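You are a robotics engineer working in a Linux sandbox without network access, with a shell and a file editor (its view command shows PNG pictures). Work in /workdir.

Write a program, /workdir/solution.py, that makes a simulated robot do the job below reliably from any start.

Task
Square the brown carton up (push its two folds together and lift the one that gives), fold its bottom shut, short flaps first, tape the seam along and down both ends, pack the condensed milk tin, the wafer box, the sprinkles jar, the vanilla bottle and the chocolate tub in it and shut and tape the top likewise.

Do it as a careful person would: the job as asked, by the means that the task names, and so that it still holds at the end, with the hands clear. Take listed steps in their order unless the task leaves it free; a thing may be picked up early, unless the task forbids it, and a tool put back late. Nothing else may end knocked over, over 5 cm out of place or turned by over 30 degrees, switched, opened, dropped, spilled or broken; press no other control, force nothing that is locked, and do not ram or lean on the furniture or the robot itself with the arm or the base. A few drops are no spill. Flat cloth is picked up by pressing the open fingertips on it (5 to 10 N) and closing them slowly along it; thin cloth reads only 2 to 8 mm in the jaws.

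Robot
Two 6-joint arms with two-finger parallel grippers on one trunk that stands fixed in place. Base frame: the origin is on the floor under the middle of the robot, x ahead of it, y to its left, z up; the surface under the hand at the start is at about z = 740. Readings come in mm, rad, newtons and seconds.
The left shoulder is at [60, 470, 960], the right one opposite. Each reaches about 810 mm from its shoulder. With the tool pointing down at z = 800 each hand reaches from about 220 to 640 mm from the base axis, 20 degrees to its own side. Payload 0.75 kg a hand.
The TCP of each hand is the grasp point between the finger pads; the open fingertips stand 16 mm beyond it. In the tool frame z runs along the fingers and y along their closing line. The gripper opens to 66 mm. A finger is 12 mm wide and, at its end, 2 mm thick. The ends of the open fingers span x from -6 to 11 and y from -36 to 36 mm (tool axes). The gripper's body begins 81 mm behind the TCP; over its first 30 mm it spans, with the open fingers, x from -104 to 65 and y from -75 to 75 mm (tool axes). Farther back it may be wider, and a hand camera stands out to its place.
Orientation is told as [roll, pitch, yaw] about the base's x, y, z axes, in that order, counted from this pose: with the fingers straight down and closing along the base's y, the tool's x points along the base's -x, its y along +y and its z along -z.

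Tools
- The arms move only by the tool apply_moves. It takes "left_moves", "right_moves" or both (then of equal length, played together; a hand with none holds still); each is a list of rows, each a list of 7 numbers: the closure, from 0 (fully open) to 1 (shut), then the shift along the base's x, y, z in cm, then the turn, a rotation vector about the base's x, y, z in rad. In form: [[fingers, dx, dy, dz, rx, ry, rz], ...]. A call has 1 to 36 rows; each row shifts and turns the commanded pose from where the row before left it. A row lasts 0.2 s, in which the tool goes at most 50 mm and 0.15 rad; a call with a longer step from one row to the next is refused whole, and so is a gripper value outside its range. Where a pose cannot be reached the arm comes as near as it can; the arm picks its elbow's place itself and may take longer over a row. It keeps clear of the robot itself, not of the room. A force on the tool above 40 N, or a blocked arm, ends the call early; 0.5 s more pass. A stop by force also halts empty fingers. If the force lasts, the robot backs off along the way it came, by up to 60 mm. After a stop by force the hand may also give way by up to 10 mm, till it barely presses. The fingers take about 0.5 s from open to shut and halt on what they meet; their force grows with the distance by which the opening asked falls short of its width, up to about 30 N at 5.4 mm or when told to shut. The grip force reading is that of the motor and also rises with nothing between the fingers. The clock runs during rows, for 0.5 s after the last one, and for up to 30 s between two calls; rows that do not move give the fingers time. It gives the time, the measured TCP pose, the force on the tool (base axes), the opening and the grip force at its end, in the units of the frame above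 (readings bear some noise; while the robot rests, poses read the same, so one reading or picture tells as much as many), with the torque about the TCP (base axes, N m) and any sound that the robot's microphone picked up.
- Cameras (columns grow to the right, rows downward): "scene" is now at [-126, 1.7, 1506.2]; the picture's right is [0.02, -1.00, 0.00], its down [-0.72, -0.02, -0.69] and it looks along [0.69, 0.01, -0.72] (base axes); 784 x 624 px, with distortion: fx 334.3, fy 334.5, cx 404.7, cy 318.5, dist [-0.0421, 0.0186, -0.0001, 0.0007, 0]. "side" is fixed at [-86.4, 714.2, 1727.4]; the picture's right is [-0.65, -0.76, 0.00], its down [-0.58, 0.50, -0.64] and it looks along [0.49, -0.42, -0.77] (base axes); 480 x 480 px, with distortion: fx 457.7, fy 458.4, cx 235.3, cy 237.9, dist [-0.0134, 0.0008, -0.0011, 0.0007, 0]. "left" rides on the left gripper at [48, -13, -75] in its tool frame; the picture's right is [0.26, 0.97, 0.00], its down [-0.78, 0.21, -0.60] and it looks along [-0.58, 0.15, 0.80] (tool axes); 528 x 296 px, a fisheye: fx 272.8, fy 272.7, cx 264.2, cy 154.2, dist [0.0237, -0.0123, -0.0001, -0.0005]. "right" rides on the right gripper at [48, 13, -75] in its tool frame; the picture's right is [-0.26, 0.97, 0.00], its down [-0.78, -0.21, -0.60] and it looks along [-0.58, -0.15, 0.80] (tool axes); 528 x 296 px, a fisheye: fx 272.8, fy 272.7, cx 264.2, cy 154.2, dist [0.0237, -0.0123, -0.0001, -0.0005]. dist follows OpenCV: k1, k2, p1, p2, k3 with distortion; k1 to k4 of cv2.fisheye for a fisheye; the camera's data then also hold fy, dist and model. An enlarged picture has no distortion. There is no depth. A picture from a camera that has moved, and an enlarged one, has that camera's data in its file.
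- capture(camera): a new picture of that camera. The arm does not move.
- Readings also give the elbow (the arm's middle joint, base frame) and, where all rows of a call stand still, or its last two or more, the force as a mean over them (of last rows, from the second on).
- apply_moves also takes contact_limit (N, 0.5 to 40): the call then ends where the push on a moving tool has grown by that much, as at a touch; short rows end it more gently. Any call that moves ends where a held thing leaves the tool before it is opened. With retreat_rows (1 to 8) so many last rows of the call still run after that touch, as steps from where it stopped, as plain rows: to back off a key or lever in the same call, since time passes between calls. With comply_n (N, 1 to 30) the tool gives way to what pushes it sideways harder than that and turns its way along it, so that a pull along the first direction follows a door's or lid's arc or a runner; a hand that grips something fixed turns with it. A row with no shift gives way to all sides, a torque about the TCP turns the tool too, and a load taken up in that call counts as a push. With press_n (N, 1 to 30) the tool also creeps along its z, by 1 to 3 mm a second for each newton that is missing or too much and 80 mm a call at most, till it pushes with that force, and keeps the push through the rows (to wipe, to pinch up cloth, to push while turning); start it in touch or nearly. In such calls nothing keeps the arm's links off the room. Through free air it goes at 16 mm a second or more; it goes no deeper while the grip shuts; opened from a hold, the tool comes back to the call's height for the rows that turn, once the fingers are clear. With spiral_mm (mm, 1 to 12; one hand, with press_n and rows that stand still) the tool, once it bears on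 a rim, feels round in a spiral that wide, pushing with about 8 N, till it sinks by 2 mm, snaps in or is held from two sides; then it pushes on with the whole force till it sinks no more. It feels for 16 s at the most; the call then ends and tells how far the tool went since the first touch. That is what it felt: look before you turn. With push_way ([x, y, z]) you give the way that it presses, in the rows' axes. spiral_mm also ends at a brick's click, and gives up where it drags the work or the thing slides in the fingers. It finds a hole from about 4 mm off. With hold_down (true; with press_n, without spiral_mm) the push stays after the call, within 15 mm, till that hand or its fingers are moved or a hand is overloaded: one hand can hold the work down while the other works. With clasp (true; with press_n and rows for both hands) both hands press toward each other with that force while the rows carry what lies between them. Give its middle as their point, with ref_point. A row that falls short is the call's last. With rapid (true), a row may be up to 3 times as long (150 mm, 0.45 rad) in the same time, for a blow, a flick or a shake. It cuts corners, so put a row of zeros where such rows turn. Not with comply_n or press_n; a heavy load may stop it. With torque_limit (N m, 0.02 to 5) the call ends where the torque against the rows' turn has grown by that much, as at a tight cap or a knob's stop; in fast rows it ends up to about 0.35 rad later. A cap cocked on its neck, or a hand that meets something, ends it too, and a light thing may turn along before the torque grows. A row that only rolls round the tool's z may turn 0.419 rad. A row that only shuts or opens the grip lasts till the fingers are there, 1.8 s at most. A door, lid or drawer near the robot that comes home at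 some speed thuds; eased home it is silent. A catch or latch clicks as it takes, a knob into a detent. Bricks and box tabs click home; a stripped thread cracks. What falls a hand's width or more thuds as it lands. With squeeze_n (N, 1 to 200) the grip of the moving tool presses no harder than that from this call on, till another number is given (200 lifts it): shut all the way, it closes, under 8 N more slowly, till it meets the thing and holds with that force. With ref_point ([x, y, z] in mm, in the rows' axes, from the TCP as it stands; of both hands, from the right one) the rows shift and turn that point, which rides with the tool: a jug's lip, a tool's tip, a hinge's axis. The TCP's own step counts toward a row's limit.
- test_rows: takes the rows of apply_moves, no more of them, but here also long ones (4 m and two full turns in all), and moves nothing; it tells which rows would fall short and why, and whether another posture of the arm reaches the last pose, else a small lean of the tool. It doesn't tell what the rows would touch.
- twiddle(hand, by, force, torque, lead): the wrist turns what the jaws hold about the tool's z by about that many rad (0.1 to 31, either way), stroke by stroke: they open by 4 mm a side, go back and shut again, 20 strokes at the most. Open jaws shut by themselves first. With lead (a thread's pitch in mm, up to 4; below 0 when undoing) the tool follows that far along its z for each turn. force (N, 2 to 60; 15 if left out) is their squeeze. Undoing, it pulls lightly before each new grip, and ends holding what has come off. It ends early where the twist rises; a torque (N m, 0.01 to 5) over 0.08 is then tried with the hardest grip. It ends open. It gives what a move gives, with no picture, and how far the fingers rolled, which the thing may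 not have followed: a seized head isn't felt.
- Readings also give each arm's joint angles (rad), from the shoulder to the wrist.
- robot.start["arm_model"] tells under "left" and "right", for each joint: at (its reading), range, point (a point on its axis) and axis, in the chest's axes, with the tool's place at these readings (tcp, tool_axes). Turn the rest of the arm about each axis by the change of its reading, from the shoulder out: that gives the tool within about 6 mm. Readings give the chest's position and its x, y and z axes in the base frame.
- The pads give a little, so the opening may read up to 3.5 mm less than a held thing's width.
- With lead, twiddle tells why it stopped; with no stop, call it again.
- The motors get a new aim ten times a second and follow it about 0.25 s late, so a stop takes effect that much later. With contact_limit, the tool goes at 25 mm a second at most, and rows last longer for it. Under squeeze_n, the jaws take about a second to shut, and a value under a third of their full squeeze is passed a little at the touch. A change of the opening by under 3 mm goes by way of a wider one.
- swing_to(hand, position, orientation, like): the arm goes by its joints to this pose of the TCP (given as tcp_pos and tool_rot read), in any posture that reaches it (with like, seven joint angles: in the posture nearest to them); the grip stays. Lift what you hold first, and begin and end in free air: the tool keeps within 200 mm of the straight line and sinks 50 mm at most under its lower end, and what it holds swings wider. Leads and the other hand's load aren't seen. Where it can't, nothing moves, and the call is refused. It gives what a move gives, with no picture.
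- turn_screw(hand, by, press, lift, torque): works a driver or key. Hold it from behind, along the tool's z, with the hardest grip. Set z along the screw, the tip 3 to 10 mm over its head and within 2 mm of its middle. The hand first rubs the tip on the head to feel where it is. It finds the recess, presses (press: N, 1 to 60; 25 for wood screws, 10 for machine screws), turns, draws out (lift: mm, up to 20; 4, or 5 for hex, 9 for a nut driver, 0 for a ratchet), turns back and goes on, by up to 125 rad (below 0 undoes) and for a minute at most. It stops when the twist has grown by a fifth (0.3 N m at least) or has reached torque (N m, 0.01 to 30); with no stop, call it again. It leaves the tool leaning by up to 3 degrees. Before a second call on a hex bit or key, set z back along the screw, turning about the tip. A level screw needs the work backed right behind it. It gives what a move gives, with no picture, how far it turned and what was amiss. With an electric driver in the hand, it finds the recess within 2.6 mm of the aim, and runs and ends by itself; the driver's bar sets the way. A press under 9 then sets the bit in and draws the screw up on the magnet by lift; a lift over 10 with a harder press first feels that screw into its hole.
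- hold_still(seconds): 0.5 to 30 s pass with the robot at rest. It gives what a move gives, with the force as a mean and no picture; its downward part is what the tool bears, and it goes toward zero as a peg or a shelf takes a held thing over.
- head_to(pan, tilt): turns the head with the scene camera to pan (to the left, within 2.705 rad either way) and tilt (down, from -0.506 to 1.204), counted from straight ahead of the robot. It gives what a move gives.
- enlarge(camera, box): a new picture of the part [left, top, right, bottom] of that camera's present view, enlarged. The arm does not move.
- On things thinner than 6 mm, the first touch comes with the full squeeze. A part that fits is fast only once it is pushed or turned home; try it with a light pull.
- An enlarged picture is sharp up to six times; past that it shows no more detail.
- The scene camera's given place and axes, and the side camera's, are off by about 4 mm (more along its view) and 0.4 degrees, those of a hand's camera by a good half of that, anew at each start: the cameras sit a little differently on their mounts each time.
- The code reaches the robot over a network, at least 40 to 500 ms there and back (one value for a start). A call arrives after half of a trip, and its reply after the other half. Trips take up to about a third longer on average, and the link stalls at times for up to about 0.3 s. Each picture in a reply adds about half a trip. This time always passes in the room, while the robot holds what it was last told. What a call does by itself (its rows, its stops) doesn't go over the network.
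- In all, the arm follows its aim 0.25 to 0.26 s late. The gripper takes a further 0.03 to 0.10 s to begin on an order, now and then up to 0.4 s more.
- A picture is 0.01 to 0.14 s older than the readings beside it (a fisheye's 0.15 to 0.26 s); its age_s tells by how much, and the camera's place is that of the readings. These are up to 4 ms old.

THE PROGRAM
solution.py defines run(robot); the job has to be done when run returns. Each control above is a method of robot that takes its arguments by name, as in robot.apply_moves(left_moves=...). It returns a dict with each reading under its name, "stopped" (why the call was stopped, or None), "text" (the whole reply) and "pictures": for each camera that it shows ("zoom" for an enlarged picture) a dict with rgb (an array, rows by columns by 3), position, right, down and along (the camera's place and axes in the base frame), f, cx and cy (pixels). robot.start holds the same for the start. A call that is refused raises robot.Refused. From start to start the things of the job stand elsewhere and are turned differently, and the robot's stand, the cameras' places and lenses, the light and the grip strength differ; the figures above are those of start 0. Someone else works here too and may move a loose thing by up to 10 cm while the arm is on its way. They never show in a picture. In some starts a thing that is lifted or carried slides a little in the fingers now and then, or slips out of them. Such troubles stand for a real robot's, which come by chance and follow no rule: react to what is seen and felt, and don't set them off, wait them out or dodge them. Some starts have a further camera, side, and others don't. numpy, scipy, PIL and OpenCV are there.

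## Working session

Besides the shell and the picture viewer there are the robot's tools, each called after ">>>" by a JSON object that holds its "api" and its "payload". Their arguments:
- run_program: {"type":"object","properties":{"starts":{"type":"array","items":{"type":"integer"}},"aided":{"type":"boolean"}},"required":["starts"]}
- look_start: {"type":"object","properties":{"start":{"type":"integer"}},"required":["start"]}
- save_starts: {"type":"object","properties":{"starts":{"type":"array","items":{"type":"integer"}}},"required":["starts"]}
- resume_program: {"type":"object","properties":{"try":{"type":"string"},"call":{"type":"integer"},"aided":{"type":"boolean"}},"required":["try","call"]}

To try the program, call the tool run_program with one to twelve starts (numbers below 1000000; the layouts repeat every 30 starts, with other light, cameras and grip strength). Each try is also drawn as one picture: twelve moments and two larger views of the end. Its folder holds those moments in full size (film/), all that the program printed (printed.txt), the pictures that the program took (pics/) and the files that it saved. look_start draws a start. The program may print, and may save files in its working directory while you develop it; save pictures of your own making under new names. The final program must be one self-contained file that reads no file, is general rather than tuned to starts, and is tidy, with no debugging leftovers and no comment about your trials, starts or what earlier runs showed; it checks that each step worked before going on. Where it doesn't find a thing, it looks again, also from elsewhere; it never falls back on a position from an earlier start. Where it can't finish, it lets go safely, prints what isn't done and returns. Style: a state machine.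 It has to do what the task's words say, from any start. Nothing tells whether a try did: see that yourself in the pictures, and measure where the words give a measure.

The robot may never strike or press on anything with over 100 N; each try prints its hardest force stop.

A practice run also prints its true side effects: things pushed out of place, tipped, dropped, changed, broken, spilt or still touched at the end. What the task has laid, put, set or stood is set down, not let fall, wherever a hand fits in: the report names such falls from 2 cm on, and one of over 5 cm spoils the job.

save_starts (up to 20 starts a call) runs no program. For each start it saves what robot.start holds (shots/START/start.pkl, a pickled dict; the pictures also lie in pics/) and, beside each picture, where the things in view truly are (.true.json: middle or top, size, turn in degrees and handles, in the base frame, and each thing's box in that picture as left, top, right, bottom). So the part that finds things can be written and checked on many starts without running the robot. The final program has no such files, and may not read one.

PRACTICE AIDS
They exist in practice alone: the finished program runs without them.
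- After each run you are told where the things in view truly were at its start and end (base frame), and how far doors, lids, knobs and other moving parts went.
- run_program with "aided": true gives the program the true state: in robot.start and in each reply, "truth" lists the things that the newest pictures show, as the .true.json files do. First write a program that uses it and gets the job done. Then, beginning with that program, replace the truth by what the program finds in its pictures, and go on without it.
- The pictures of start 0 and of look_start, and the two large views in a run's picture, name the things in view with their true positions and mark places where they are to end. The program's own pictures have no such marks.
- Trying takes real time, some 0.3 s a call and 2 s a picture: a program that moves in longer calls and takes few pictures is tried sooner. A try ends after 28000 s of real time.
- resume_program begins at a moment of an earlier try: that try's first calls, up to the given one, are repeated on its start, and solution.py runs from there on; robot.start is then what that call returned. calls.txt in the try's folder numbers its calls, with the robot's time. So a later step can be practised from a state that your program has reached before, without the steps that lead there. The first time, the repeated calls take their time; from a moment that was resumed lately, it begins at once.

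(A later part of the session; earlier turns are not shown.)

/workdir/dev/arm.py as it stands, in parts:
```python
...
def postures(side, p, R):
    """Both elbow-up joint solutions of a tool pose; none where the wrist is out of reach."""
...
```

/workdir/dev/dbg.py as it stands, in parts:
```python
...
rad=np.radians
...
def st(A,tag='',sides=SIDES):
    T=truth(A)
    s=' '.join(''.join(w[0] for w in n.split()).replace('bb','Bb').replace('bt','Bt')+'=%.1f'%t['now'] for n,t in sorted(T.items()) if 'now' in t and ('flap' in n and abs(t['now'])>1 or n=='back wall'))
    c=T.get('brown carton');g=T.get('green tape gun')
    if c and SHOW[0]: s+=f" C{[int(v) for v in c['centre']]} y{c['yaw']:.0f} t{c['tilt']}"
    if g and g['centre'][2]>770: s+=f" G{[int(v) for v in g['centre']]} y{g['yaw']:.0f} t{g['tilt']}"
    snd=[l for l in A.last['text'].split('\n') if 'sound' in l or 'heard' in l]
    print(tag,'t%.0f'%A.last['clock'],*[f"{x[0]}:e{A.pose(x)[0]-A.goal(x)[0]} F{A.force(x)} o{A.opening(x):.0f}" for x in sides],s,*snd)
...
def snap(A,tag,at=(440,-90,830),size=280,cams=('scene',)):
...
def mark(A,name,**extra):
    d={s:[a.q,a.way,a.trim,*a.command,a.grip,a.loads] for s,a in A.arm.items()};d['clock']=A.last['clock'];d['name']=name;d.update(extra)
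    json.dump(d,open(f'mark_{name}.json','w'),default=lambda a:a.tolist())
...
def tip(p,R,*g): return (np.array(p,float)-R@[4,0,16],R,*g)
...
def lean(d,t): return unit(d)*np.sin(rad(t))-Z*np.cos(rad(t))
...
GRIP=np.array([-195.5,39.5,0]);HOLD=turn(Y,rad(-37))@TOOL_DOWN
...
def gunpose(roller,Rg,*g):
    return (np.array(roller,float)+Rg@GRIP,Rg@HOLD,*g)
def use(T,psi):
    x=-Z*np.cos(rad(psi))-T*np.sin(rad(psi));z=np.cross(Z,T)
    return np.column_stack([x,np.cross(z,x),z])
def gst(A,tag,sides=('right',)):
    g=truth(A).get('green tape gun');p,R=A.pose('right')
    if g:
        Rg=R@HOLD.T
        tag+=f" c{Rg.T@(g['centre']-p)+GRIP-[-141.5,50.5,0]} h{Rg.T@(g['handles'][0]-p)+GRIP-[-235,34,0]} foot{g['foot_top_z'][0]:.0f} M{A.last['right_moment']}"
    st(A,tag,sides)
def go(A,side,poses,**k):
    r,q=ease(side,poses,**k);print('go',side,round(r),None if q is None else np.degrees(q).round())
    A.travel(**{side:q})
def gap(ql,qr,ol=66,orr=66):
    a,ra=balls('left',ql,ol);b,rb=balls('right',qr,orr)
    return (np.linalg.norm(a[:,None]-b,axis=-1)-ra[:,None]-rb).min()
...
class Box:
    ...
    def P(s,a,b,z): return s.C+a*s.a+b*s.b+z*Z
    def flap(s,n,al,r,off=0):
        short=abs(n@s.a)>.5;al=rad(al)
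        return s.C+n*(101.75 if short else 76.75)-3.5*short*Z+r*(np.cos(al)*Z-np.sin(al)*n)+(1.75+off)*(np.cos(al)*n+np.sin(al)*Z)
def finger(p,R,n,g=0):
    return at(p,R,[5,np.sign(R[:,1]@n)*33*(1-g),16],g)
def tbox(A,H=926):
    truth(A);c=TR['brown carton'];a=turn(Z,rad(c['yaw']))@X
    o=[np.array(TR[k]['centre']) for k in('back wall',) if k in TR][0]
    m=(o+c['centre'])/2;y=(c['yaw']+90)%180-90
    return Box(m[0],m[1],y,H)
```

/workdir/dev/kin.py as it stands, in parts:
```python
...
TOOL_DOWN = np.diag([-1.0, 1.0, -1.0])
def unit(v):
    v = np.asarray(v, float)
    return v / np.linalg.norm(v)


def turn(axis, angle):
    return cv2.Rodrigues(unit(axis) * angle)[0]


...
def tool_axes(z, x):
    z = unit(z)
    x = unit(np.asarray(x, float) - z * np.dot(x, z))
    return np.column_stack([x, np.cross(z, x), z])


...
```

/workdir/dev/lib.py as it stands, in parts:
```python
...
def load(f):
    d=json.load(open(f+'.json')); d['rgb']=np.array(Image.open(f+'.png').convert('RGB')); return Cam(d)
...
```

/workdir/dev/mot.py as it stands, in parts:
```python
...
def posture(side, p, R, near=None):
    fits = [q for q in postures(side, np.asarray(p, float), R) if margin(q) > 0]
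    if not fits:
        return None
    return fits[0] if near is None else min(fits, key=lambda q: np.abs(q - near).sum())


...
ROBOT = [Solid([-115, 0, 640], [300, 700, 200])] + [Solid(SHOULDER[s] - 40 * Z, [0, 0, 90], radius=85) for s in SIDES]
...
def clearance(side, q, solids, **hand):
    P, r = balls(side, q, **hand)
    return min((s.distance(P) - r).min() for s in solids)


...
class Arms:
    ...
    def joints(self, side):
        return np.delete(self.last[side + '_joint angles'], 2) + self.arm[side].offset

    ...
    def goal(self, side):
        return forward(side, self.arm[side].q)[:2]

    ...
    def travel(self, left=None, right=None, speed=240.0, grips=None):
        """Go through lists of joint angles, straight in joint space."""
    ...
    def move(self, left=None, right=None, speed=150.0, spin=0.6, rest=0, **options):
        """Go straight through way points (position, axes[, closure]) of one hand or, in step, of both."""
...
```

```bash
cd /workdir
cat > dev/e18.py <<'E'
TIP=np.array([4,0,16.])
def yaxes(z,y):
    z=unit(z);y=unit(y-z*(y@z));return np.column_stack([np.cross(y,z),y,z])
def exp(A):
    A.move(right=(None,None));B=tbox(A,927);a,b=B.a,B.b
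    d=turn(Z,rad(-25))@a;G=lambda:print(round(gap(A.joints('left'),A.joints('right'))),end=' ')
    RL=yaxes(lean(d,52),b-.27*Z)
    Lb=lambda al,off=0,r=56:finger(B.flap(b,al,r,off+3)-60*a,RL,-b)
    A.move(left=[Lb(0,40,110),Lb(0,30),Lb(0,10)]);G()
    A.move(left=[Lb(al) for al in(0,15,30,45,60,75,90)],speed=40);G();st(A,'b90')
    A.arm['left'].loads=[(TIP,12*Z)];A.move(left=Lb(90,0,60),rest=2);st(A,'press')
    A.move(right=(A.goal('right')[0]+110*Z-20*b+30*a,None));G();st(A,'up',[])
    RF=tool_axes(lean(b,40),-b);Rf=lambda al,off=0,r=55:tip(B.flap(-b,al,r,off)-45*a,RF,0)
    A.move(right=[Rf(0,50,110),Rf(0,25)]);st(A,'out',[])
    B=tbox(A,927);a,b=B.a,B.b
    for al in(0,15,30,45):A.move(right=Rf(al,3),speed=50);st(A,f'f{al}',[])
    A.move(right=[Rf(al,3) for al in(60,75,90,98)],speed=50);G();st(A,'f90')
    snap(A,'shut',B.C,180);A.arm['left'].loads=[]
    A.move(right=[Rf(60,30),Rf(40,80)],left=[Lb(60,30),Lb(30,80)]);st(A,'rest',[])
    A.move(right=([380,-400,1050],TOOL_DOWN))
    snap(A,'rest',B.C,180);mark(A,'folded')
E
cat >> dev/dbg.py <<'E'
def yaxes(z,y):
    z=unit(z);y=unit(y-z*(y@z));return np.column_stack([np.cross(y,z),y,z])
TIP=np.array([4,0,16.])
E
sed -i "s/print('go',side,round(r),/print('go',side,round(max(r,-999)),/" dev/dbg.py
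dev/mk e18.py 33 span
```

```text
/workdir/runs/033_start0 ['45', '89.8', 's', 'apply_moves'] 89.8
```

>>> {"api": "resume_program", "payload": {"try": "033_start0", "call": 45, "aided": true}}

```text
start 0: the program ran to its end; ended at 114 s after 16 calls; force stops 0; side effects: none; picture: runs/038_start0/film.png
truly, at the start (base frame, mm): brown carton middle [493.0, -44.0, 742.0], turned -94.0 degrees; condensed milk tin middle [359.0, 205.0, 773.0], turned -3.0 degrees; brown carton inside top [444.0, -40.0, 818.0], turned -94.0 degrees; wafer box middle [442.0, 154.0, 780.0], turned 74.0 degrees; sprinkles jar middle [618.0, 144.0, 777.0], turned -4.0 degrees; vanilla bottle middle [548.0, 143.0, 781.0], turned 172.0 degrees; chocolate tub middle [643.0, 233.0, 767.0], turned 63.0 degrees; brown carton left bottom flap middle [405.0, -12.0, 748.0], turned to 0.0 degrees (shut 90.0, open 0.0); brown carton front bottom flap middle [399.0, -37.0, 742.0], turned to 0.0 degrees (shut 90.0, open 0.0); brown carton back bottom flap middle [388.0, -186.0, 751.0], turned to 0.0 degrees (shut 90.0, open 0.0); brown carton left wall middle [495.0, -19.0, 748.0], turned to 2.0 degrees (shut 90.0, open 0.0); brown carton back wall middle [481.0, -193.0, 751.0], turned to 178.0 degrees (shut 90.0, open 0.0); brown carton left top flap middle [585.0, -26.0, 748.0], turned to 0.0 degrees (shut 90.0, open 0.0); brown carton front top flap middle [587.0, -51.0, 742.0], turned to 0.0 degrees (shut 90.0, open 0.0); brown carton back top flap middle [575.0, -201.0, 751.0], turned to 0.0 degrees (shut 90.0, open 0.0); yellow pudding basin middle [465.0, 510.0, 776.0], turned -90.0 degrees
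truly, at the end (base frame, mm): brown carton middle [336.0, -203.0, 871.0], turned -45.0 degrees; condensed milk tin middle [359.0, 205.0, 773.0], turned -3.0 degrees; brown carton inside top [390.0, -149.0, 921.0], turned -45.0 degrees; wafer box middle [442.0, 154.0, 780.0], turned 74.0 degrees; sprinkles jar middle [618.0, 144.0, 777.0], turned -4.0 degrees; vanilla bottle middle [548.0, 143.0, 781.0], turned 172.0 degrees; chocolate tub middle [643.0, 233.0, 767.0], turned 63.0 degrees; brown carton back bottom flap middle [428.0, -121.0, 950.0], turned to 52.6 degrees (shut 90.0, open 0.0); brown carton back wall middle [449.0, -99.0, 871.0], turned to 92.6 degrees (shut 90.0, open 0.0); brown carton left bottom flap middle [347.0, -107.0, 924.0], turned to 88.6 degrees (shut 90.0, open 0.0); brown carton left wall middle [321.0, -79.0, 871.0], turned to 87.4 degrees (shut 90.0, open 0.0); brown carton right bottom flap middle [439.0, -195.0, 924.0], turned to 88.8 degrees (shut 90.0, open 0.0); brown carton front bottom flap middle [355.0, -183.0, 954.0], turned to 46.1 degrees (shut 90.0, open 0.0); brown carton right wall middle [464.0, -223.0, 871.0], turned to 87.4 degrees (shut 90.0, open 0.0); brown carton back top flap middle [450.0, -99.0, 778.0], turned to -0.6 degrees (shut 90.0, open 0.0); brown carton left top flap middle [320.0, -78.0, 782.0], turned to -1.3 degrees (shut 90.0, open 0.0)
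truly, parts that move: brown carton left bottom flap turns from 90 (shut) to 0 (open) degrees: 0 at the start, 0 to 98.7 on the way, 88.6 at the end; brown carton front bottom flap turns from 90 (shut) to 0 (open) degrees: 0 at the start, 0 to 90.3 on the way, 46.1 at the end; brown carton back bottom flap turns from 90 (shut) to 0 (open) degrees: 0 at the start, 0 to 90.4 on the way, 52.6 at the end; brown carton left wall turns from 90 (shut) to 0 (open) degrees: 2 at the start, 2 to 87.4 on the way, 87.4 at the end; brown carton back wall turns from 90 (shut) to 0 (open) degrees: 178 at the start, 92.6 to 178 on the way, 92.6 at the end; brown carton left top flap turns from 90 (shut) to 0 (open) degrees: 0 at the start, -1.3 to 0 on the way, -1.3 at the end; brown carton front top flap turns from 90 (shut) to 0 (open) degrees: 0 at the start, 0 to 1.8 on the way, 1.8 at the end; brown carton back top flap turns from 90 (shut) to 0 (open) degrees: 0 at the start, -1 to 1.4 on the way, -0.6 at the end
```

```bash
cd /workdir && dev/last 3 450
```

```text
/workdir/runs/038_start0
64 33 b90 t97 l:e[2.7 -0.5 6.6] F[2.2 -0.6 6.2] o66 r:e[2.6 -2.1 2. ] F[1.9 -1.5 8. ] o66 Bbf=83.5 bw=92.6 fbf=1.7 ftf=1.7 lbf=98.6 ltf=-1.3 rbf=98.4 C[336, -202, 871] y-45 t90
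press t98 l:e[3.3 2. -0.4] F[2.1 0.5 6.8] o66 r:e[2.6 -2.1 2. ] F[1.4 -2.5 9.5] o66 Bbf=90.4 bw=92.6 fbf=1.7 ftf=1.7 lbf=98.7 ltf=-1.3 rbf=98.4 C[336, -202, 871] y-45 t90
104 up t100 Bbf=90.3 bw=92.6 fbf=1.4 lbf=90.0 ltf=-1.3 rbf=91.6 C[336, -203, 871] y-45 t90
out t102 Bbf=90.3 bw=92.6 fbf=1.4 lbf=90.0 ltf=-1.3 rbf=90.4 C[336, -203, 871] y-45 t90
f0 t103 Bbf=90.3 bw=92.6 fbf=1.4 lbf=90.0 ltf=-1.3 rbf=90.3 C[336, -203, 871] y-45 t90
f15 t104 Bbf=90.3 bw=92.6 fbf=10.7 lbf=90.0 ltf=-1.3 rbf=90.3 C[337, -202, 871] y-45 t90
f30 t105 Bbf=90.3 Btf=1.3 bw=92.6 fbf=22.1 lbf=90.0 ltf=-1.3 rbf=90.3 C[338, -201, 871] y-45 t90
f45 t106 Bbf=90.3 Btf=1.4 bw=92.6 fbf=36.3 lbf=90.0 ltf=-1.3 rbf=90.2 C[338, -201, 871] y-45 t90
41 f90 t108 l:e[5.2 2.9 -0.1] F[1.5 4. 8.6] o66 r:e[1.7 0.3 7.1] F[-2.8 -2.4 11.9] o66 Bbf=90.3 Btf=1.2 bw=92.6 fbf=90.3 lbf=90.0 ltf=-1.3 rbf=90.2 C[338, -201, 871] y-45 t90
rest t111 Bbf=52.6 bw=92.6 fbf=46.1 ftf=1.8 lbf=88.6 rbf=88.8 C[336, -203, 871] y-45 t90
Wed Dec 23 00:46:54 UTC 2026
```

View /workdir/v/a.jpg

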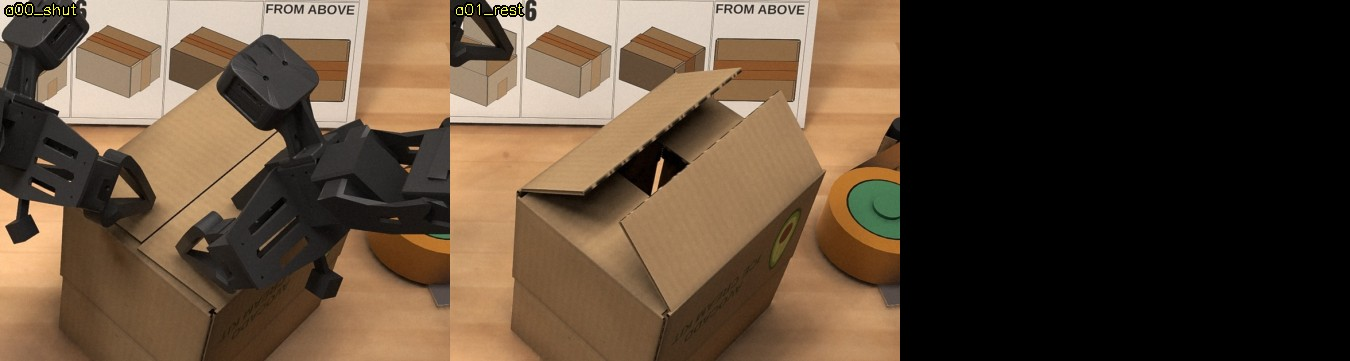

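```bash
cd /workdir; cat dev/lib.py; cat > dev/t3.py <<'E'
from lib import *
import glob
H2=turn(Y,rad(-48))@TOOL_DOWN@turn(Z,np.pi)
for n in range(30):
    g=None
    for f in glob.glob(f'/workdir/shots/{n}/pics/*.true.json'):
        for t in json.load(open(f))['things']:
            if 'gun' in t['name']:g=t
    if g is None: print(n,None);continue
    Rg=turn(Z,rad(g['yaw']));G=np.array(g['centre'])-Rg@[-141.5,50.5,0]
    p,R=G+Rg@GRIP,Rg@H2
    print(n,g['centre'],g['yaw'],[np.degrees(q).round() for q in postures('right',p,R)][1],round(clearance('right',postures('right',p,R)[1],ROBOT)))
E
cd dev; python3 t3.py
```

```text
import os
for _f in ['kin','arm','mot','reg','dbg']:
    exec(open(f'/workdir/dev/{_f}.py').read())
import pickle,json,glob,sys
from PIL import Image
np.set_printoptions(precision=2,suppress=True,linewidth=200)
def load(f):
    d=json.load(open(f+'.json')); d['rgb']=np.array(Image.open(f+'.png').convert('RGB')); return Cam(d)
def show(side,poses,**k):
    r,q=ease(side,poses,**k)
    if q is None: return 'none'
    P=np.degrees(trace(side,poses,q)).round().astype(int)
    return f'{r:.0f} '+' '.join(f'{a}..{b}' for a,b in zip(P.min(0),P.max(0)))
0 None
1 None
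2 None
3 None
4 None
5 None
6 None
7 None
8 None
9 None
10 None
11 None
12 None
13 None
14 None
15 None
16 None
17 None
18 None
19 None
20 None
21 None
22 None
23 None
24 None
25 None
26 None
27 None
28 None
29 None
```

View /workdir/v/layouts.jpg

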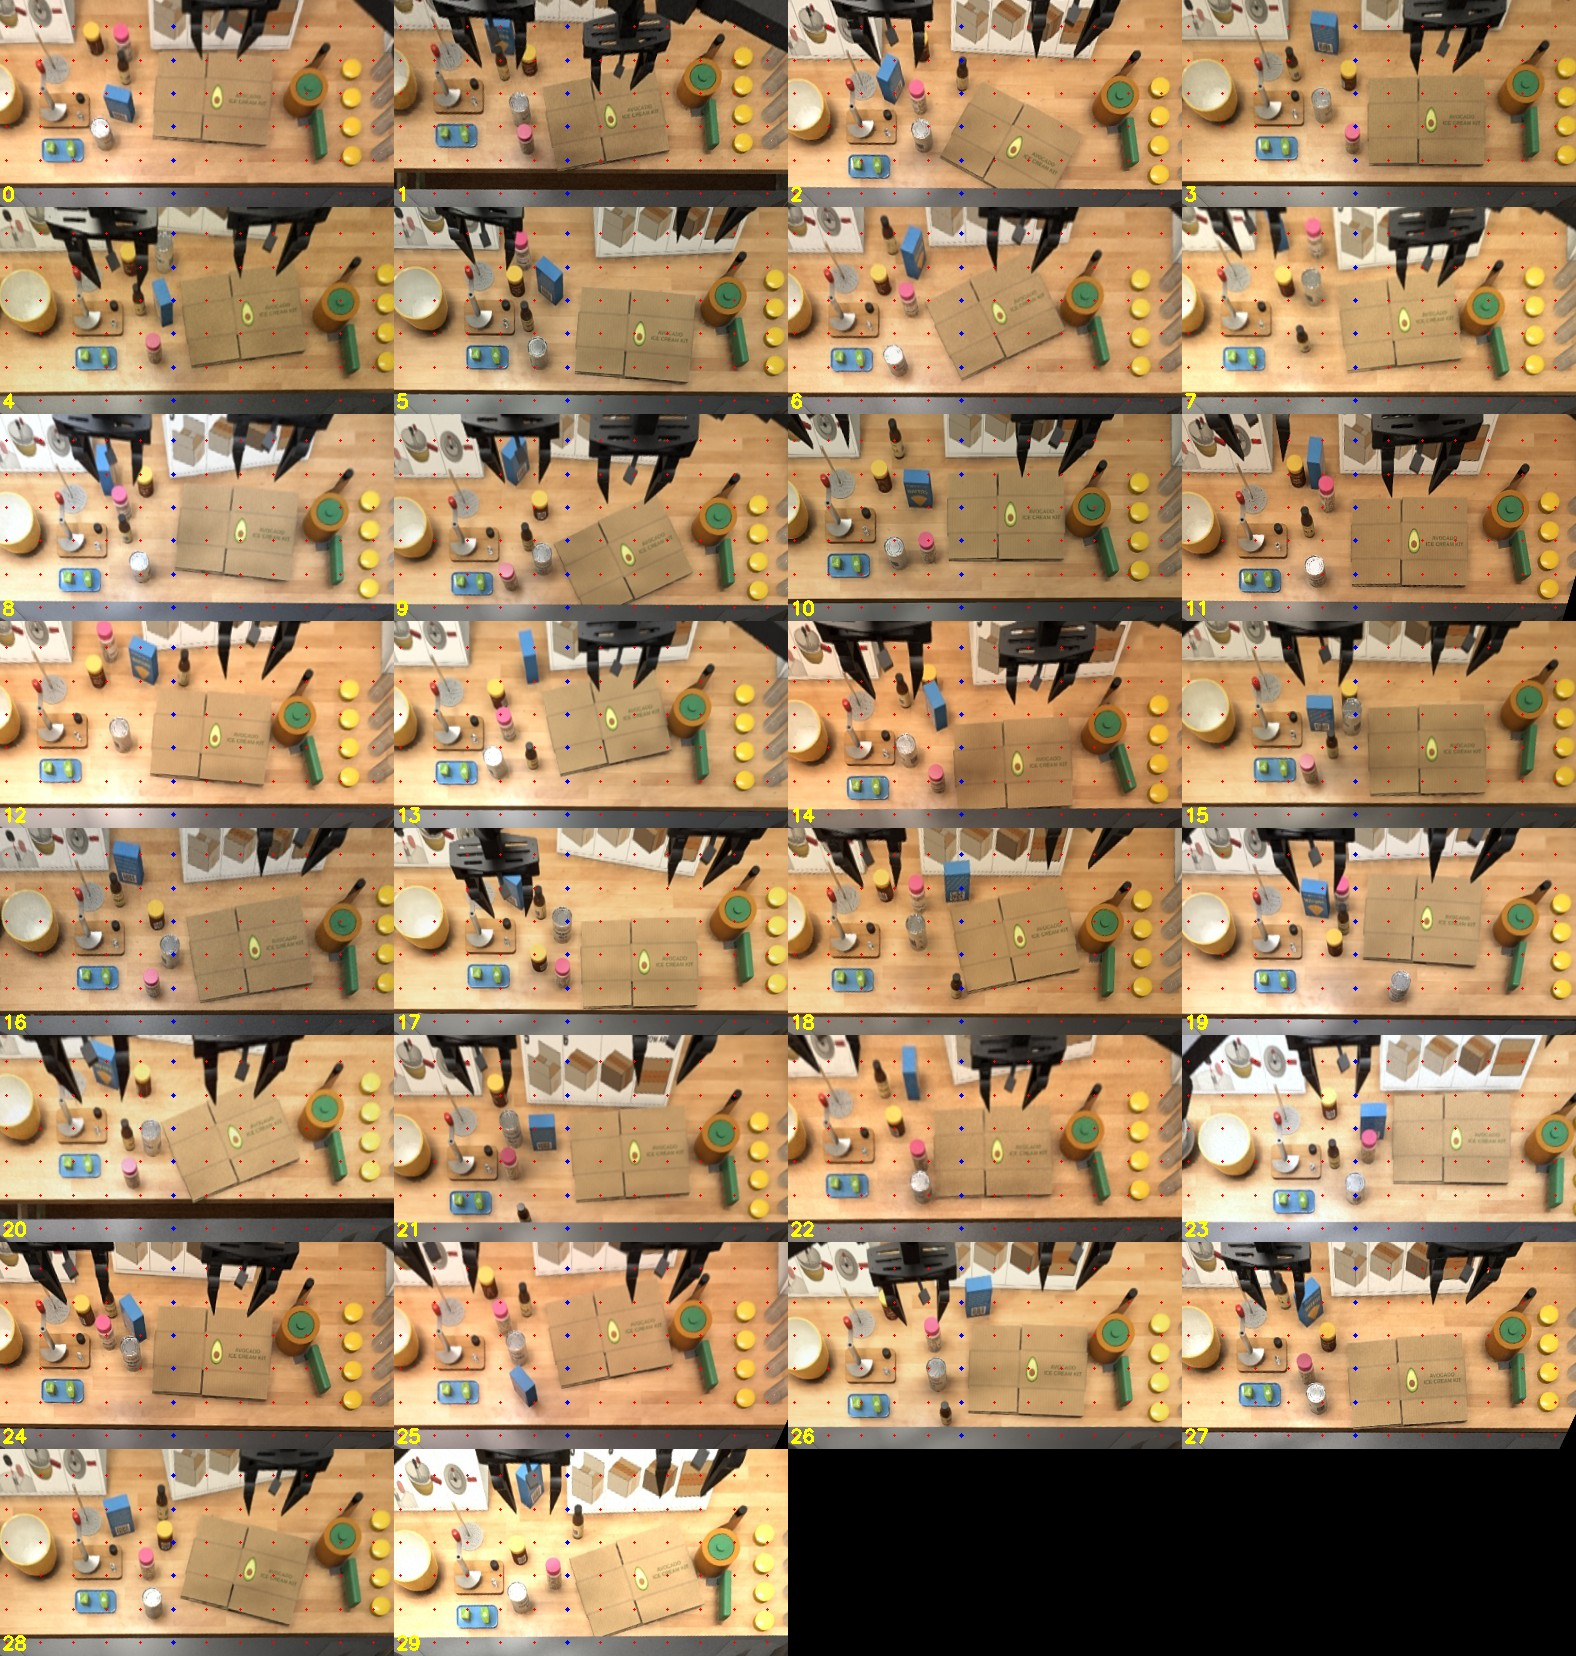

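```bash
cd /workdir/dev; cat reg.py; cat > t3.py <<'E'
from lib import *
for t in(48,30,15):
  H2=turn(Y,rad(-t))@TOOL_DOWN@turn(Z,np.pi)
  for c in([445,-399],[445,-350],[445,-440]):
    Rg=turn(Z,rad(7));G=np.array([*c,769])-Rg@[-141.5,50.5,0]
    p,R=G+Rg@GRIP,Rg@H2
    print(t,c,[np.degrees(q).round() for q in postures('right',p,R)],round(clearance('right',postures('right',p,R)[1],ROBOT)))
E
python3 t3.py
```

```text
from scipy.optimize import least_squares
import copy
TABLE = 740.0
MAP_X, MAP_Y = np.arange(200.0, 900.0), np.arange(-640.0, 460.0)


def moved(cam, step, about=None):
    """The camera after a small rigid motion (shift, rotation vector) about a point."""
    out = copy.copy(cam)
    about = cam.pos if about is None else about
    R = Rot.from_rotvec(step[3:]).as_matrix()
    out.pos, out.R = about + R @ (cam.pos - about) + step[:3], R @ cam.R
    return out


def sample(cam, P, image=None):
    image = cam.rgb if image is None else image
    uv = cam.project(P).astype(np.float32)
    h, w = image.shape[:2]
    seen = (uv[..., 0] > 0) & (uv[..., 0] < w - 1) & (uv[..., 1] > 0) & (uv[..., 1] < h - 1) & ((P - cam.pos) @ cam.R[:, 2] > 10)
    uv[~seen] = 0
    return cv2.remap(image, uv[..., 0], uv[..., 1], cv2.INTER_LINEAR), seen


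def grain(rgb):
    g = np.log(rgb.astype(np.float32)[..., 1:].mean(-1) + 8)
    d = cv2.GaussianBlur(g, (0, 0), 1.3) - cv2.GaussianBlur(g, (0, 0), 6)
    return d / np.sqrt(cv2.GaussianBlur(d * d, (0, 0), 8) + 0.008**2)


def plan_view(cam, P):
    blur = 0.4 * cam.f[0] / max(np.linalg.norm(cam.on_level(np.array(cam.rgb.shape[1::-1]) / 2.0, TABLE) - cam.pos), 100)
    return sample(cam, P, cv2.GaussianBlur(cam.rgb, (0, 0), max(blur, 0.3)))


class TableMap:
    def __init__(self, cams, height=None):
        x, y = np.meshgrid(MAP_X, MAP_Y)
        self.P = np.stack([x, y, np.full_like(x, TABLE) if height is None else height(x, y)], -1)
        total, count = np.zeros(x.shape, np.float32), np.zeros(x.shape, np.float32)
        self.rgb = np.zeros(x.shape + (3,), np.uint8)
        for cam in cams:
            rgb, seen = plan_view(cam, self.P)
            self.rgb[seen] = rgb[seen]
            inner = cv2.erode(seen.astype(np.uint8), np.ones((31, 31), np.uint8))
            total += grain(rgb) * inner
            count += inner
        self.grain, self.seen = total / np.maximum(count, 1), count > 0

    def matches(self, cam, reach, half):
        rgb, seen = plan_view(cam, self.P)
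        d = self.P - cam.pos
        seen &= self.seen & (rgb.max(-1) > 55) & (np.hypot(d[..., 0], d[..., 1]) < -2.2 * d[..., 2])
        ok = cv2.erode(seen.astype(np.uint8), np.ones((2 * half + 9,) * 2, np.uint8))
        g, out = grain(rgb), []
        m = half + reach
        for i in range(m, g.shape[0] - m - 1, 16):
            for j in range(m, g.shape[1] - m - 1, 16):
                if ok[i, j]:
                    s = cv2.matchTemplate(self.grain[i - m:i + m + 1, j - m:j + m + 1], g[i - half:i + half + 1, j - half:j + half + 1], cv2.TM_CCOEFF_NORMED)
                    a, b = np.unravel_index(s.argmax(), s.shape)
                    if s[a, b] > 0.55 and 0 < a < 2 * reach and 0 < b < 2 * reach:
                        H = np.array([[s[a, b - 1] + s[a, b + 1] - 2 * s[a, b], 0], [0, s[a - 1, b] + s[a + 1, b] - 2 * s[a, b]]])
                        H[0, 1] = H[1, 0] = (s[a + 1, b + 1] + s[a - 1, b - 1] - s[a + 1, b - 1] - s[a - 1, b + 1]) / 4
                        if np.linalg.eigvalsh(H)[1] < -0.008:
                            sub = -np.linalg.solve(H, [(s[a, b + 1] - s[a, b - 1]) / 2, (s[a + 1, b] - s[a - 1, b]) / 2])
                            out.append([self.P[i, j], self.P[i + a - reach, j + b - reach] + [*np.clip(sub, -1, 1), 0]])
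        return np.array(out).reshape(-1, 2, 3)

    def locate(self, cam):
        for reach, half, tol in ((45, 22, 3.0), (8, 18, 1.2)):
            m = self.matches(cam, reach, half)
            if len(m) < 12:
                return None
            _, keep = cv2.findHomography(m[:, 0, :2], m[:, 1, :2], cv2.RANSAC, tol)
            m = m[keep.ravel() > 0]
            if len(m) < 12:
                return None
            uv = cam.project(m[:, 0])
            fit = least_squares(lambda s: np.r_[(moved(cam, s).on_level(uv, m[:, 1, 2]) - m[:, 1])[:, :2].ravel(), s[:3] / 20, s[3:] / 0.1], np.zeros(6), loss='soft_l1', f_scale=0.5, x_scale=[1, 1, 1, .005, .005, .005])
            cam = moved(cam, fit.x)
        cam.support, cam.rms, cam.pairs = len(m), np.sqrt(np.mean(fit.fun**2)), (uv, m[:, 1])
        return cam
48 [445, -399] [array([  11.,   26.,  153., -176.,   48.,   -0.]), array([ 11.,  26., 153.,   4., -48., 180.])] 32
48 [445, -350] [array([  24.,   26.,  150., -162.,   45.,   -1.]), array([ 24.,  26., 150.,  18., -45., 179.])] 32
48 [445, -440] [array([ -2.,  26., 154., 171.,  48.,  -0.]), array([ -2.,  26., 154.,  -9., -48., 180.])] 32
30 [445, -399] [array([  10.,   17.,  145., -173.,   13.,   -4.]), array([ 10.,  17., 145.,   7., -13., 176.])] 43
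30 [445, -350] [array([  21.,   18.,  142., -145.,   12.,  -22.]), array([ 21.,  18., 142.,  35., -12., 158.])] 43
30 [445, -440] [array([  0.,  17., 146., 165.,  13.,   9.]), array([   0.,   17.,  146.,  -15.,  -13., -171.])] 43
15 [445, -399] [array([  10.,   17.,  135.,   -3.,   13., -175.]), array([ 10.,  17., 135., 177., -13.,   5.])] 63
15 [445, -350] [array([  19.,   19.,  133.,  -12.,   14., -157.]), array([ 19.,  19., 133., 168., -14.,  23.])] 63
15 [445, -440] [array([  1.,  17., 136.,   7.,  12., 168.]), array([   1.,   17.,  136., -173.,  -12.,  -12.])] 63
```

```bash
cd /workdir/dev; cat > t3.py <<'E'
from lib import *
def tape(B,H):
    T=-B.a;g=lambda a,z,psi:(B.P(a,0,z)+use(T,psi)@GRIP,use(T,psi)@H)
    return [g(130,-60,0),g(115,14,0),g(0,14,20),g(-115,14,50),g(-115,-65,50),g(-120,-65,30)]
for name,H in(('H2',turn(Y,rad(-48))@TOOL_DOWN@turn(Z,np.pi)),('H1',HOLD)):
  for h in(926,851):
    print(name,h)
    for p in tape(Box(400,-150,-45,h),H):print(p[0],[np.degrees(q).round() for q in postures('right',*p)])
E
python3 t3.py
```

```text
H2 926
[ 519.85 -269.85 1061.5 ] [array([ 16.,   5.,  94.,  26.,  46., -41.]), array([  16.,    5.,   94., -154.,  -46.,  139.])]
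[ 509.25 -259.25 1135.5 ] [array([ 18.,   3.,  82.,  21.,  58., -32.]), array([  18.,    3.,   82., -159.,  -58.,  148.])]
[ 378.97 -128.97 1137.22] [array([ 56.,  -4.,  91., -28.,  55.,  12.]), array([  56.,   -4.,   91.,  152.,  -55., -168.])]
[ 230.74   19.26 1095.92] [array([ 91.,  24.,  70., -62.,  85.,  31.]), array([  91.,   24.,   70.,  118.,  -85., -149.])]
[ 230.74   19.26 1016.92] [array([ 91.,  27.,  80., -63.,  78.,  43.]), array([  91.,   27.,   80.,  117.,  -78., -137.])]
[ 270.22  -20.22 1050.06] [array([ 81.,  12.,  90., -51.,  63.,  43.]), array([  81.,   12.,   90.,  129.,  -63., -137.])]
H2 851
[ 519.85 -269.85  986.5 ] [array([ 16.,   8., 104.,  35.,  35., -52.]), array([  16.,    8.,  104., -145.,  -35.,  128.])]
[ 509.25 -259.25 1060.5 ] [array([ 18.,   3.,  96.,  25.,  45., -39.]), array([  18.,    3.,   96., -155.,  -45.,  141.])]
[ 378.97 -128.97 1062.22] [array([ 56.,  -3., 104., -34.,  43.,  22.]), array([  56.,   -3.,  104.,  146.,  -43., -158.])]
[ 230.74   19.26 1020.92] [array([ 91.,  26.,  80., -63.,  79.,  42.]), array([  91.,   26.,   80.,  117.,  -79., -138.])]
[230.74  19.26 941.92] [array([ 91.,  32.,  86., -66.,  74.,  53.]), array([  91.,   32.,   86.,  114.,  -74., -127.])]
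[270.22 -20.22 975.06] [array([ 81.,  16.,  99., -57.,  56.,  55.]), array([  81.,   16.,   99.,  123.,  -56., -125.])]
H1 926
[ 519.85 -269.85 1061.5 ] [array([ 14.,   1., 103.,  45.,  35., 121.]), array([  14.,    1.,  103., -135.,  -35.,  -59.])]
[ 509.25 -259.25 1135.5 ] [array([ 16.,  -2.,  93.,  33.,  45., 137.]), array([  16.,   -2.,   93., -147.,  -45.,  -43.])]
[ 378.97 -128.97 1137.22] [array([  55.,   -9.,  102.,  -33.,   39., -163.]), array([ 55.,  -9., 102., 147., -39.,  17.])]
[ 230.74   19.26 1095.92] [array([  91.,   17.,   83.,  -69.,   73., -142.]), array([ 91.,  17.,  83., 111., -73.,  38.])]
[ 230.74   19.26 1016.92] [array([  91.,   22.,   92.,  -74.,   69., -128.]), array([ 91.,  22.,  92., 106., -69.,  52.])]
[ 270.22  -20.22 1050.06] [array([  82.,    8.,  101.,  -64.,   53., -126.]), array([ 82.,   8., 101., 116., -53.,  54.])]
H1 851
[ 519.85 -269.85  986.5 ] [array([ 14.,   7., 112.,  64.,  27.,  99.]), array([  14.,    7.,  112., -116.,  -27.,  -81.])]
[ 509.25 -259.25 1060.5 ] [array([ 16.,   0., 105.,  44.,  34., 123.]), array([  16.,    0.,  105., -136.,  -34.,  -57.])]
[ 378.97 -128.97 1062.22] [array([  55.,   -6.,  114.,  -48.,   28., -146.]), array([ 55.,  -6., 114., 132., -28.,  34.])]
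[ 230.74   19.26 1020.92] [array([  91.,   22.,   92.,  -73.,   69., -129.]), array([ 91.,  22.,  92., 107., -69.,  51.])]
[230.74  19.26 941.92] [array([  91.,   29.,   97.,  -78.,   66., -116.]), array([ 91.,  29.,  97., 102., -66.,  64.])]
[270.22 -20.22 975.06] [array([  82.,   14.,  108.,  -74.,   48., -109.]), array([ 82.,  14., 108., 106., -48.,  71.])]
```

```bash
cd /workdir && cat >> dev/dbg.py <<'E'
def hold(t): return turn(Y,rad(-t))@TOOL_DOWN@turn(Z,np.pi)
HOLD=hold(52);GRIP=np.array([-190.,34,0])
def deg(q): return np.degrees(q).round()
E
cat > dev/e20.py <<'E'
def exp(A):
    A.move(right=(None,None));B=tbox(A,927);a,b=B.a,B.b
    Rg=turn(Z,rad(7));G=np.array([445,-399,769.])-Rg@[-141.5,50.5,0]
    p=G+Rg@GRIP
    R=min((Rg@turn(X,rad(s))@hold(43) for s in(7,-7)),key=lambda R:postures('right',p,R)[1][5])
    q=postures('right',p+70*Z,R)[1];print(deg(q),deg(A.joints('right')))
    q1=postures('right',p+220*Z,R)[1];q1[3:]=q[3:]
    A.travel(right=[q1,q],grips={'right':.2});print(deg(A.joints('right')))
    A.move(right=(p,R),speed=40);gst(A,'down')
    A.move(right=(None,None,1),rest=3);gst(A,'grip')
    snap(A,'grip',p,150)
    A.arm['right'].loads=[(HOLD.T@([-125,45,0]-GRIP),-3.7*Z)]
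    A.move(right=(p+70*Z,R),speed=40);gst(A,'lift')
    S=gunpose(B.P(160,0,30),use(-a,0));q3=posture('right',*S);q2=q1.copy();q2[5]+=.6
    A.travel(right=[q1,q2,q3]);gst(A,'use');print(deg(A.joints('right')))
    RL=tool_axes(lean(a,45),-a)
    go(A,'left',[tip(B.P(-60,0,z),RL) for z in(100,0)])
    A.move(left=tip(B.P(-60,-2,50),RL,0));A.arm['left'].loads=[(TIP,20*Z)];A.move(left=tip(B.P(-60,0,5),RL),speed=30);st(A,'hold',['left'])
    snap(A,'use',B.P(60,0,60),250,('scene','side'));mark(A,'gun')
E
dev/mk e20.py 38 folded
```

```text
/workdir/runs/038_start0 ['60', '113.3', 's', 'apply_moves'] 113.3
```

>>> {"api": "resume_program", "payload": {"try": "038_start0", "call": 60, "aided": true}}

```text
start 0: the program ran to its end; ended at 145 s after 15 calls; force stops 0; side effects: kit box back bottom is still touched; kit box front bottom is still touched; kit gun is still touched; picture: runs/039_start0/film.png
truly, at the start (base frame, mm): brown carton middle [493.0, -44.0, 742.0], turned -94.0 degrees; condensed milk tin middle [359.0, 205.0, 773.0], turned -3.0 degrees; brown carton inside top [444.0, -40.0, 818.0], turned -94.0 degrees; wafer box middle [442.0, 154.0, 780.0], turned 74.0 degrees; sprinkles jar middle [618.0, 144.0, 777.0], turned -4.0 degrees; vanilla bottle middle [548.0, 143.0, 781.0], turned 172.0 degrees; chocolate tub middle [643.0, 233.0, 767.0], turned 63.0 degrees; brown carton left bottom flap middle [405.0, -12.0, 748.0], turned to 0.0 degrees (shut 90.0, open 0.0); brown carton front bottom flap middle [399.0, -37.0, 742.0], turned to 0.0 degrees (shut 90.0, open 0.0); brown carton back bottom flap middle [388.0, -186.0, 751.0], turned to 0.0 degrees (shut 90.0, open 0.0); brown carton left wall middle [495.0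, -19.0, 748.0], turned to 2.0 degrees (shut 90.0, open 0.0); brown carton back wall middle [481.0, -193.0, 751.0], turned to 178.0 degrees (shut 90.0, open 0.0); brown carton left top flap middle [585.0, -26.0, 748.0], turned to 0.0 degrees (shut 90.0, open 0.0); brown carton front top flap middle [587.0, -51.0, 742.0], turned to 0.0 degrees (shut 90.0, open 0.0); brown carton back top flap middle [575.0, -201.0, 751.0], turned to 0.0 degrees (shut 90.0, open 0.0); yellow pudding basin middle [465.0, 510.0, 776.0], turned -90.0 degrees
truly, at the end (base frame, mm): brown carton middle [337.0, -203.0, 871.0], turned -45.0 degrees; condensed milk tin middle [359.0, 205.0, 773.0], turned -3.0 degrees; brown carton inside top [391.0, -149.0, 921.0], turned -45.0 degrees; wafer box middle [442.0, 154.0, 780.0], turned 74.0 degrees; sprinkles jar middle [618.0, 144.0, 777.0], turned -4.0 degrees; vanilla bottle middle [548.0, 143.0, 781.0], turned 172.0 degrees; chocolate tub middle [643.0, 233.0, 767.0], turned 63.0 degrees; brown carton left bottom flap middle [347.0, -107.0, 923.0], turned to 89.9 degrees (shut 90.0, open 0.0); brown carton left wall middle [322.0, -79.0, 871.0], turned to 87.4 degrees (shut 90.0, open 0.0); brown carton front bottom flap middle [364.0, -176.0, 927.0], turned to 90.2 degrees (shut 90.0, open 0.0); green tape gun middle [537.0, -296.0, 1090.0], turned 60.0 degrees; brown carton back bottom flap middle [423.0, -126.0, 927.0], turned to 90.2 degrees (shut 90.0, open 0.0); brown carton back wall middle [450.0, -100.0, 871.0], turned to 92.6 degrees (shut 90.0, open 0.0); brown carton right bottom flap middle [439.0, -195.0, 923.0], turned to 89.9 degrees (shut 90.0, open 0.0); brown carton left top flap middle [321.0, -78.0, 781.0], turned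 to -1.3 degrees (shut 90.0, open 0.0); brown carton right wall middle [465.0, -224.0, 871.0], turned to 87.4 degrees (shut 90.0, open 0.0)
truly, parts that move: brown carton left bottom flap turns from 90 (shut) to 0 (open) degrees: 0 at the start, 0 to 98.7 on the way, 89.9 at the end; brown carton front bottom flap turns from 90 (shut) to 0 (open) degrees: 0 at the start, 0 to 90.3 on the way, 90.2 at the end; brown carton back bottom flap turns from 90 (shut) to 0 (open) degrees: 0 at the start, 0 to 90.4 on the way, 90.2 at the end; brown carton left wall turns from 90 (shut) to 0 (open) degrees: 2 at the start, 2 to 87.4 on the way, 87.4 at the end; brown carton back wall turns from 90 (shut) to 0 (open) degrees: 178 at the start, 92.6 to 178 on the way, 92.6 at the end; brown carton left top flap turns from 90 (shut) to 0 (open) degrees: 0 at the start, -1.3 to 0 on the way, -1.3 at the end; brown carton front top flap turns from 90 (shut) to 0 (open) degrees: 0 at the start, 0 to 1.8 on the way, 1.8 at the end; brown carton back top flap turns from 90 (shut) to 0 (open) degrees: 0 at the start, -1 to 1.4 on the way, -0.6 at the end
```

```bash
cd /workdir && dev/last 3 450
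```

```text
/workdir/runs/039_start0
[4. 4. 151. -22. -19. -156.] [12. -6. 99. -0. 87. 13.]
[3. 3. 152. -24. -20. -156.]
down c[-0.7 1.1 4.6] h[-0.1 0.9 -7.6] foot740 M[-0.06, 0.16, 0.01] t127 r:e[0.7 -1.2 0.5] F[-1.8 0.8 4.5] o53 Bbf=52.6 bw=92.6 lbf=88.6 C[336, -203, 871] y-45 t90
grip c[0.4 2.8 5.3] h[0.2 5. -7.2] foot739 M[-0.21, -0.13, -0.11] t129 r:e[1.8 -1. -0.2] F[-4.3 0.4 3.9] o23 Bbf=52.6 bw=92.6 lbf=88.6 C[336, -203, 871] y-45 t90
lift c[0.8 3.6 -0.3] h[-0.1 2.1 -1.1] foot771 M[-0.07, 0.16, -0.01] t132 r:e[-2.5 -1.5 -3.8] F[-0.4 -0.7 -9.9] o22 Bbf=52.6 bw=92.6 lbf=88.6 C[336, -203, 871] y-45 t90 G[442, -396, 829] y8 t11
use c[6.8 -5.5 1.8] h[6.4 -6.4 6.6] foot934 M[0.06, -0.07, -0.02] t138 r:e[1.2 1.3 -2.7] F[-7.5 -1.5 -8.7] o22 Bbf=52.6 bw=92.6 fbf=46.1 lbf=88.6 rbf=88.8 C[336, -203, 871] y-45 t90 G[537, -296, 1089] y59 t92
[14. 8. 71. 20. 68. -33.]
go left 40 [69. 31. 59. -22. 49. 32.]
hold t144 l:e[-1.7 -0.4 2.1] F[-2. -0.8 19.9] o65 Bbf=90.0 bw=92.6 fbf=90.0 lbf=89.7 ltf=-1.3 rbf=89.7 C[337, -203, 871] y-45 t90 G[537, -296, 1090] y60 t92
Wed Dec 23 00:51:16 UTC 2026
```

View /workdir/v/a.jpg

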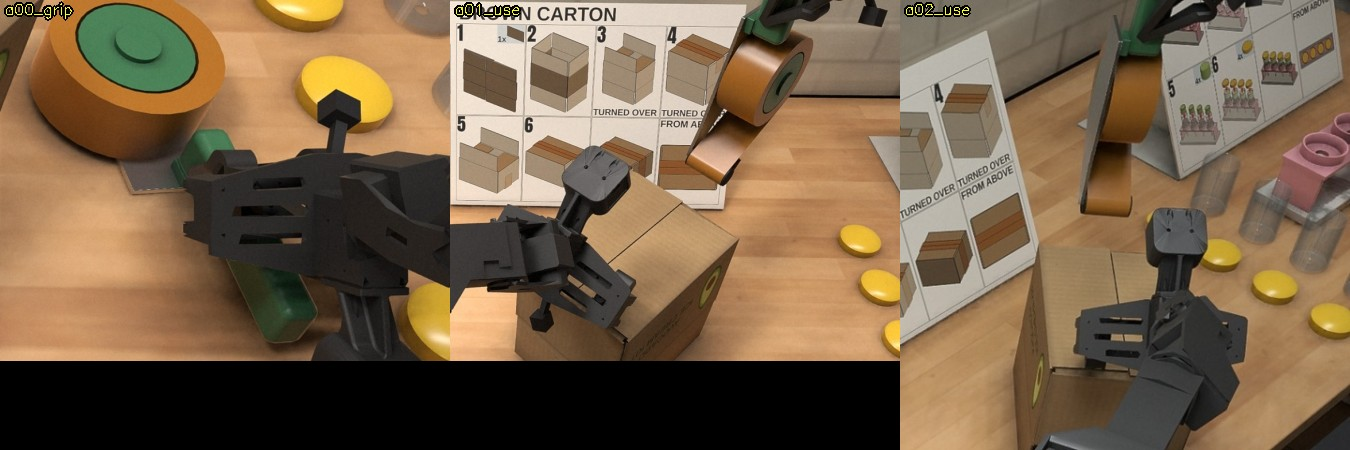

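```bash
cd /workdir; cat > dev/e21.py <<'E'
GRIP=np.array([-196.5,40,0])
def exp(A):
    A.move(right=(None,None));B=tbox(A,927);a,b=B.a,B.b
    g=lambda x,z,psi=0:gunpose(B.P(x,0,z),use(-a,psi))
    A.move(right=[g(140,-58),g(125,-58)],speed=80);gst(A,'near')
    for x in(118,114,110):
        A.move(right=g(x,-58),speed=20);gst(A,f'x{x}')
    snap(A,'touch',B.P(110,0,-20),110,('side',))
    for z in(-40,-20,0):
        A.move(right=g(110,z),speed=30);gst(A,f'z{z}')
    A.move(right=[g(103+9*np.cos(t),1+9*np.sin(t)) for t in(.5,1,1.57)]+[g(80,10)],speed=20);gst(A,'top')
    snap(A,'top',B.P(110,0,-20),110,('scene','side'))
    A.move(right=g(10,10,0),speed=30);gst(A,'mid')
    snap(A,'mid',B.P(60,0,0),130,('scene','side'));mark(A,'mid');print(A.last['text'][-300:])
E
dev/mk e21.py 39 gun
```

```text
/workdir/runs/039_start0 ['72', '143.9', 's', 'apply_moves'] 143.9
```

>>> {"api": "resume_program", "payload": {"try": "039_start0", "call": 72, "aided": true}}

```text
start 0: the program ran to its end; ended at 162 s after 17 calls; force stops 0; side effects: kit box back bottom is still touched; kit box front bottom is still touched; kit gun is still touched; picture: runs/040_start0/film.png
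truly, at the start (base frame, mm): brown carton middle [493.0, -44.0, 742.0], turned -94.0 degrees; condensed milk tin middle [359.0, 205.0, 773.0], turned -3.0 degrees; brown carton inside top [444.0, -40.0, 818.0], turned -94.0 degrees; wafer box middle [442.0, 154.0, 780.0], turned 74.0 degrees; sprinkles jar middle [618.0, 144.0, 777.0], turned -4.0 degrees; vanilla bottle middle [548.0, 143.0, 781.0], turned 172.0 degrees; chocolate tub middle [643.0, 233.0, 767.0], turned 63.0 degrees; brown carton left bottom flap middle [405.0, -12.0, 748.0], turned to 0.0 degrees (shut 90.0, open 0.0); brown carton front bottom flap middle [399.0, -37.0, 742.0], turned to 0.0 degrees (shut 90.0, open 0.0); brown carton back bottom flap middle [388.0, -186.0, 751.0], turned to 0.0 degrees (shut 90.0, open 0.0); brown carton left wall middle [495.0, -19.0, 748.0], turned to 2.0 degrees (shut 90.0, open 0.0); brown carton back wall middle [481.0, -193.0, 751.0], turned to 178.0 degrees (shut 90.0, open 0.0); brown carton left top flap middle [585.0, -26.0, 748.0], turned to 0.0 degrees (shut 90.0, open 0.0); brown carton front top flap middle [587.0, -51.0, 742.0], turned to 0.0 degrees (shut 90.0, open 0.0); brown carton back top flap middle [575.0, -201.0, 751.0], turned to 0.0 degrees (shut 90.0, open 0.0); yellow pudding basin middle [465.0, 510.0, 776.0], turned -90.0 degrees
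truly, at the end (base frame, mm): brown carton middle [337.0, -203.0, 871.0], turned -45.0 degrees; condensed milk tin middle [359.0, 205.0, 773.0], turned -3.0 degrees; brown carton inside top [391.0, -149.0, 921.0], turned -45.0 degrees; wafer box middle [442.0, 154.0, 780.0], turned 74.0 degrees; sprinkles jar middle [618.0, 144.0, 777.0], turned -4.0 degrees; vanilla bottle middle [548.0, 143.0, 781.0], turned 172.0 degrees; chocolate tub middle [643.0, 233.0, 767.0], turned 63.0 degrees; brown carton left bottom flap middle [348.0, -107.0, 923.0], turned to 90.0 degrees (shut 90.0, open 0.0); brown carton left wall middle [322.0, -79.0, 871.0], turned to 87.4 degrees (shut 90.0, open 0.0); brown carton front bottom flap middle [364.0, -176.0, 927.0], turned to 90.3 degrees (shut 90.0, open 0.0); green tape gun middle [437.0, -198.0, 1083.0], turned 42.0 degrees; brown carton back bottom flap middle [423.0, -126.0, 927.0], turned to 90.3 degrees (shut 90.0, open 0.0); brown carton back wall middle [450.0, -99.0, 871.0], turned to 92.6 degrees (shut 90.0, open 0.0); brown carton right bottom flap middle [440.0, -195.0, 923.0], turned to 90.0 degrees (shut 90.0, open 0.0); brown carton left top flap middle [321.0, -78.0, 781.0], turned to -1.3 degrees (shut 90.0, open 0.0); brown carton right wall middle [465.0, -223.0, 871.0], turned to 87.4 degrees (shut 90.0, open 0.0)
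truly, parts that move: brown carton left bottom flap turns from 90 (shut) to 0 (open) degrees: 0 at the start, 0 to 90 on the way, 90 at the end; brown carton front bottom flap turns from 90 (shut) to 0 (open) degrees: 0 at the start, 0 to 90.3 on the way, 90.3 at the end; brown carton back bottom flap turns from 90 (shut) to 0 (open) degrees: 0 at the start, 0 to 90.3 on the way, 90.3 at the end; brown carton left wall turns from 90 (shut) to 0 (open) degrees: 2 at the start, 2 to 87.4 on the way, 87.4 at the end; brown carton back wall turns from 90 (shut) to 0 (open) degrees: 178 at the start, 92.6 to 178 on the way, 92.6 at the end; brown carton left top flap turns from 90 (shut) to 0 (open) degrees: 0 at the start, -1.3 to 0 on the way, -1.3 at the end; brown carton front top flap turns from 90 (shut) to 0 (open) degrees: 0 at the start, 0 to 1.8 on the way, 1.4 at the end; brown carton back top flap turns from 90 (shut) to 0 (open) degrees: 0 at the start, -0.6 to 0 on the way, 0 at the end
```

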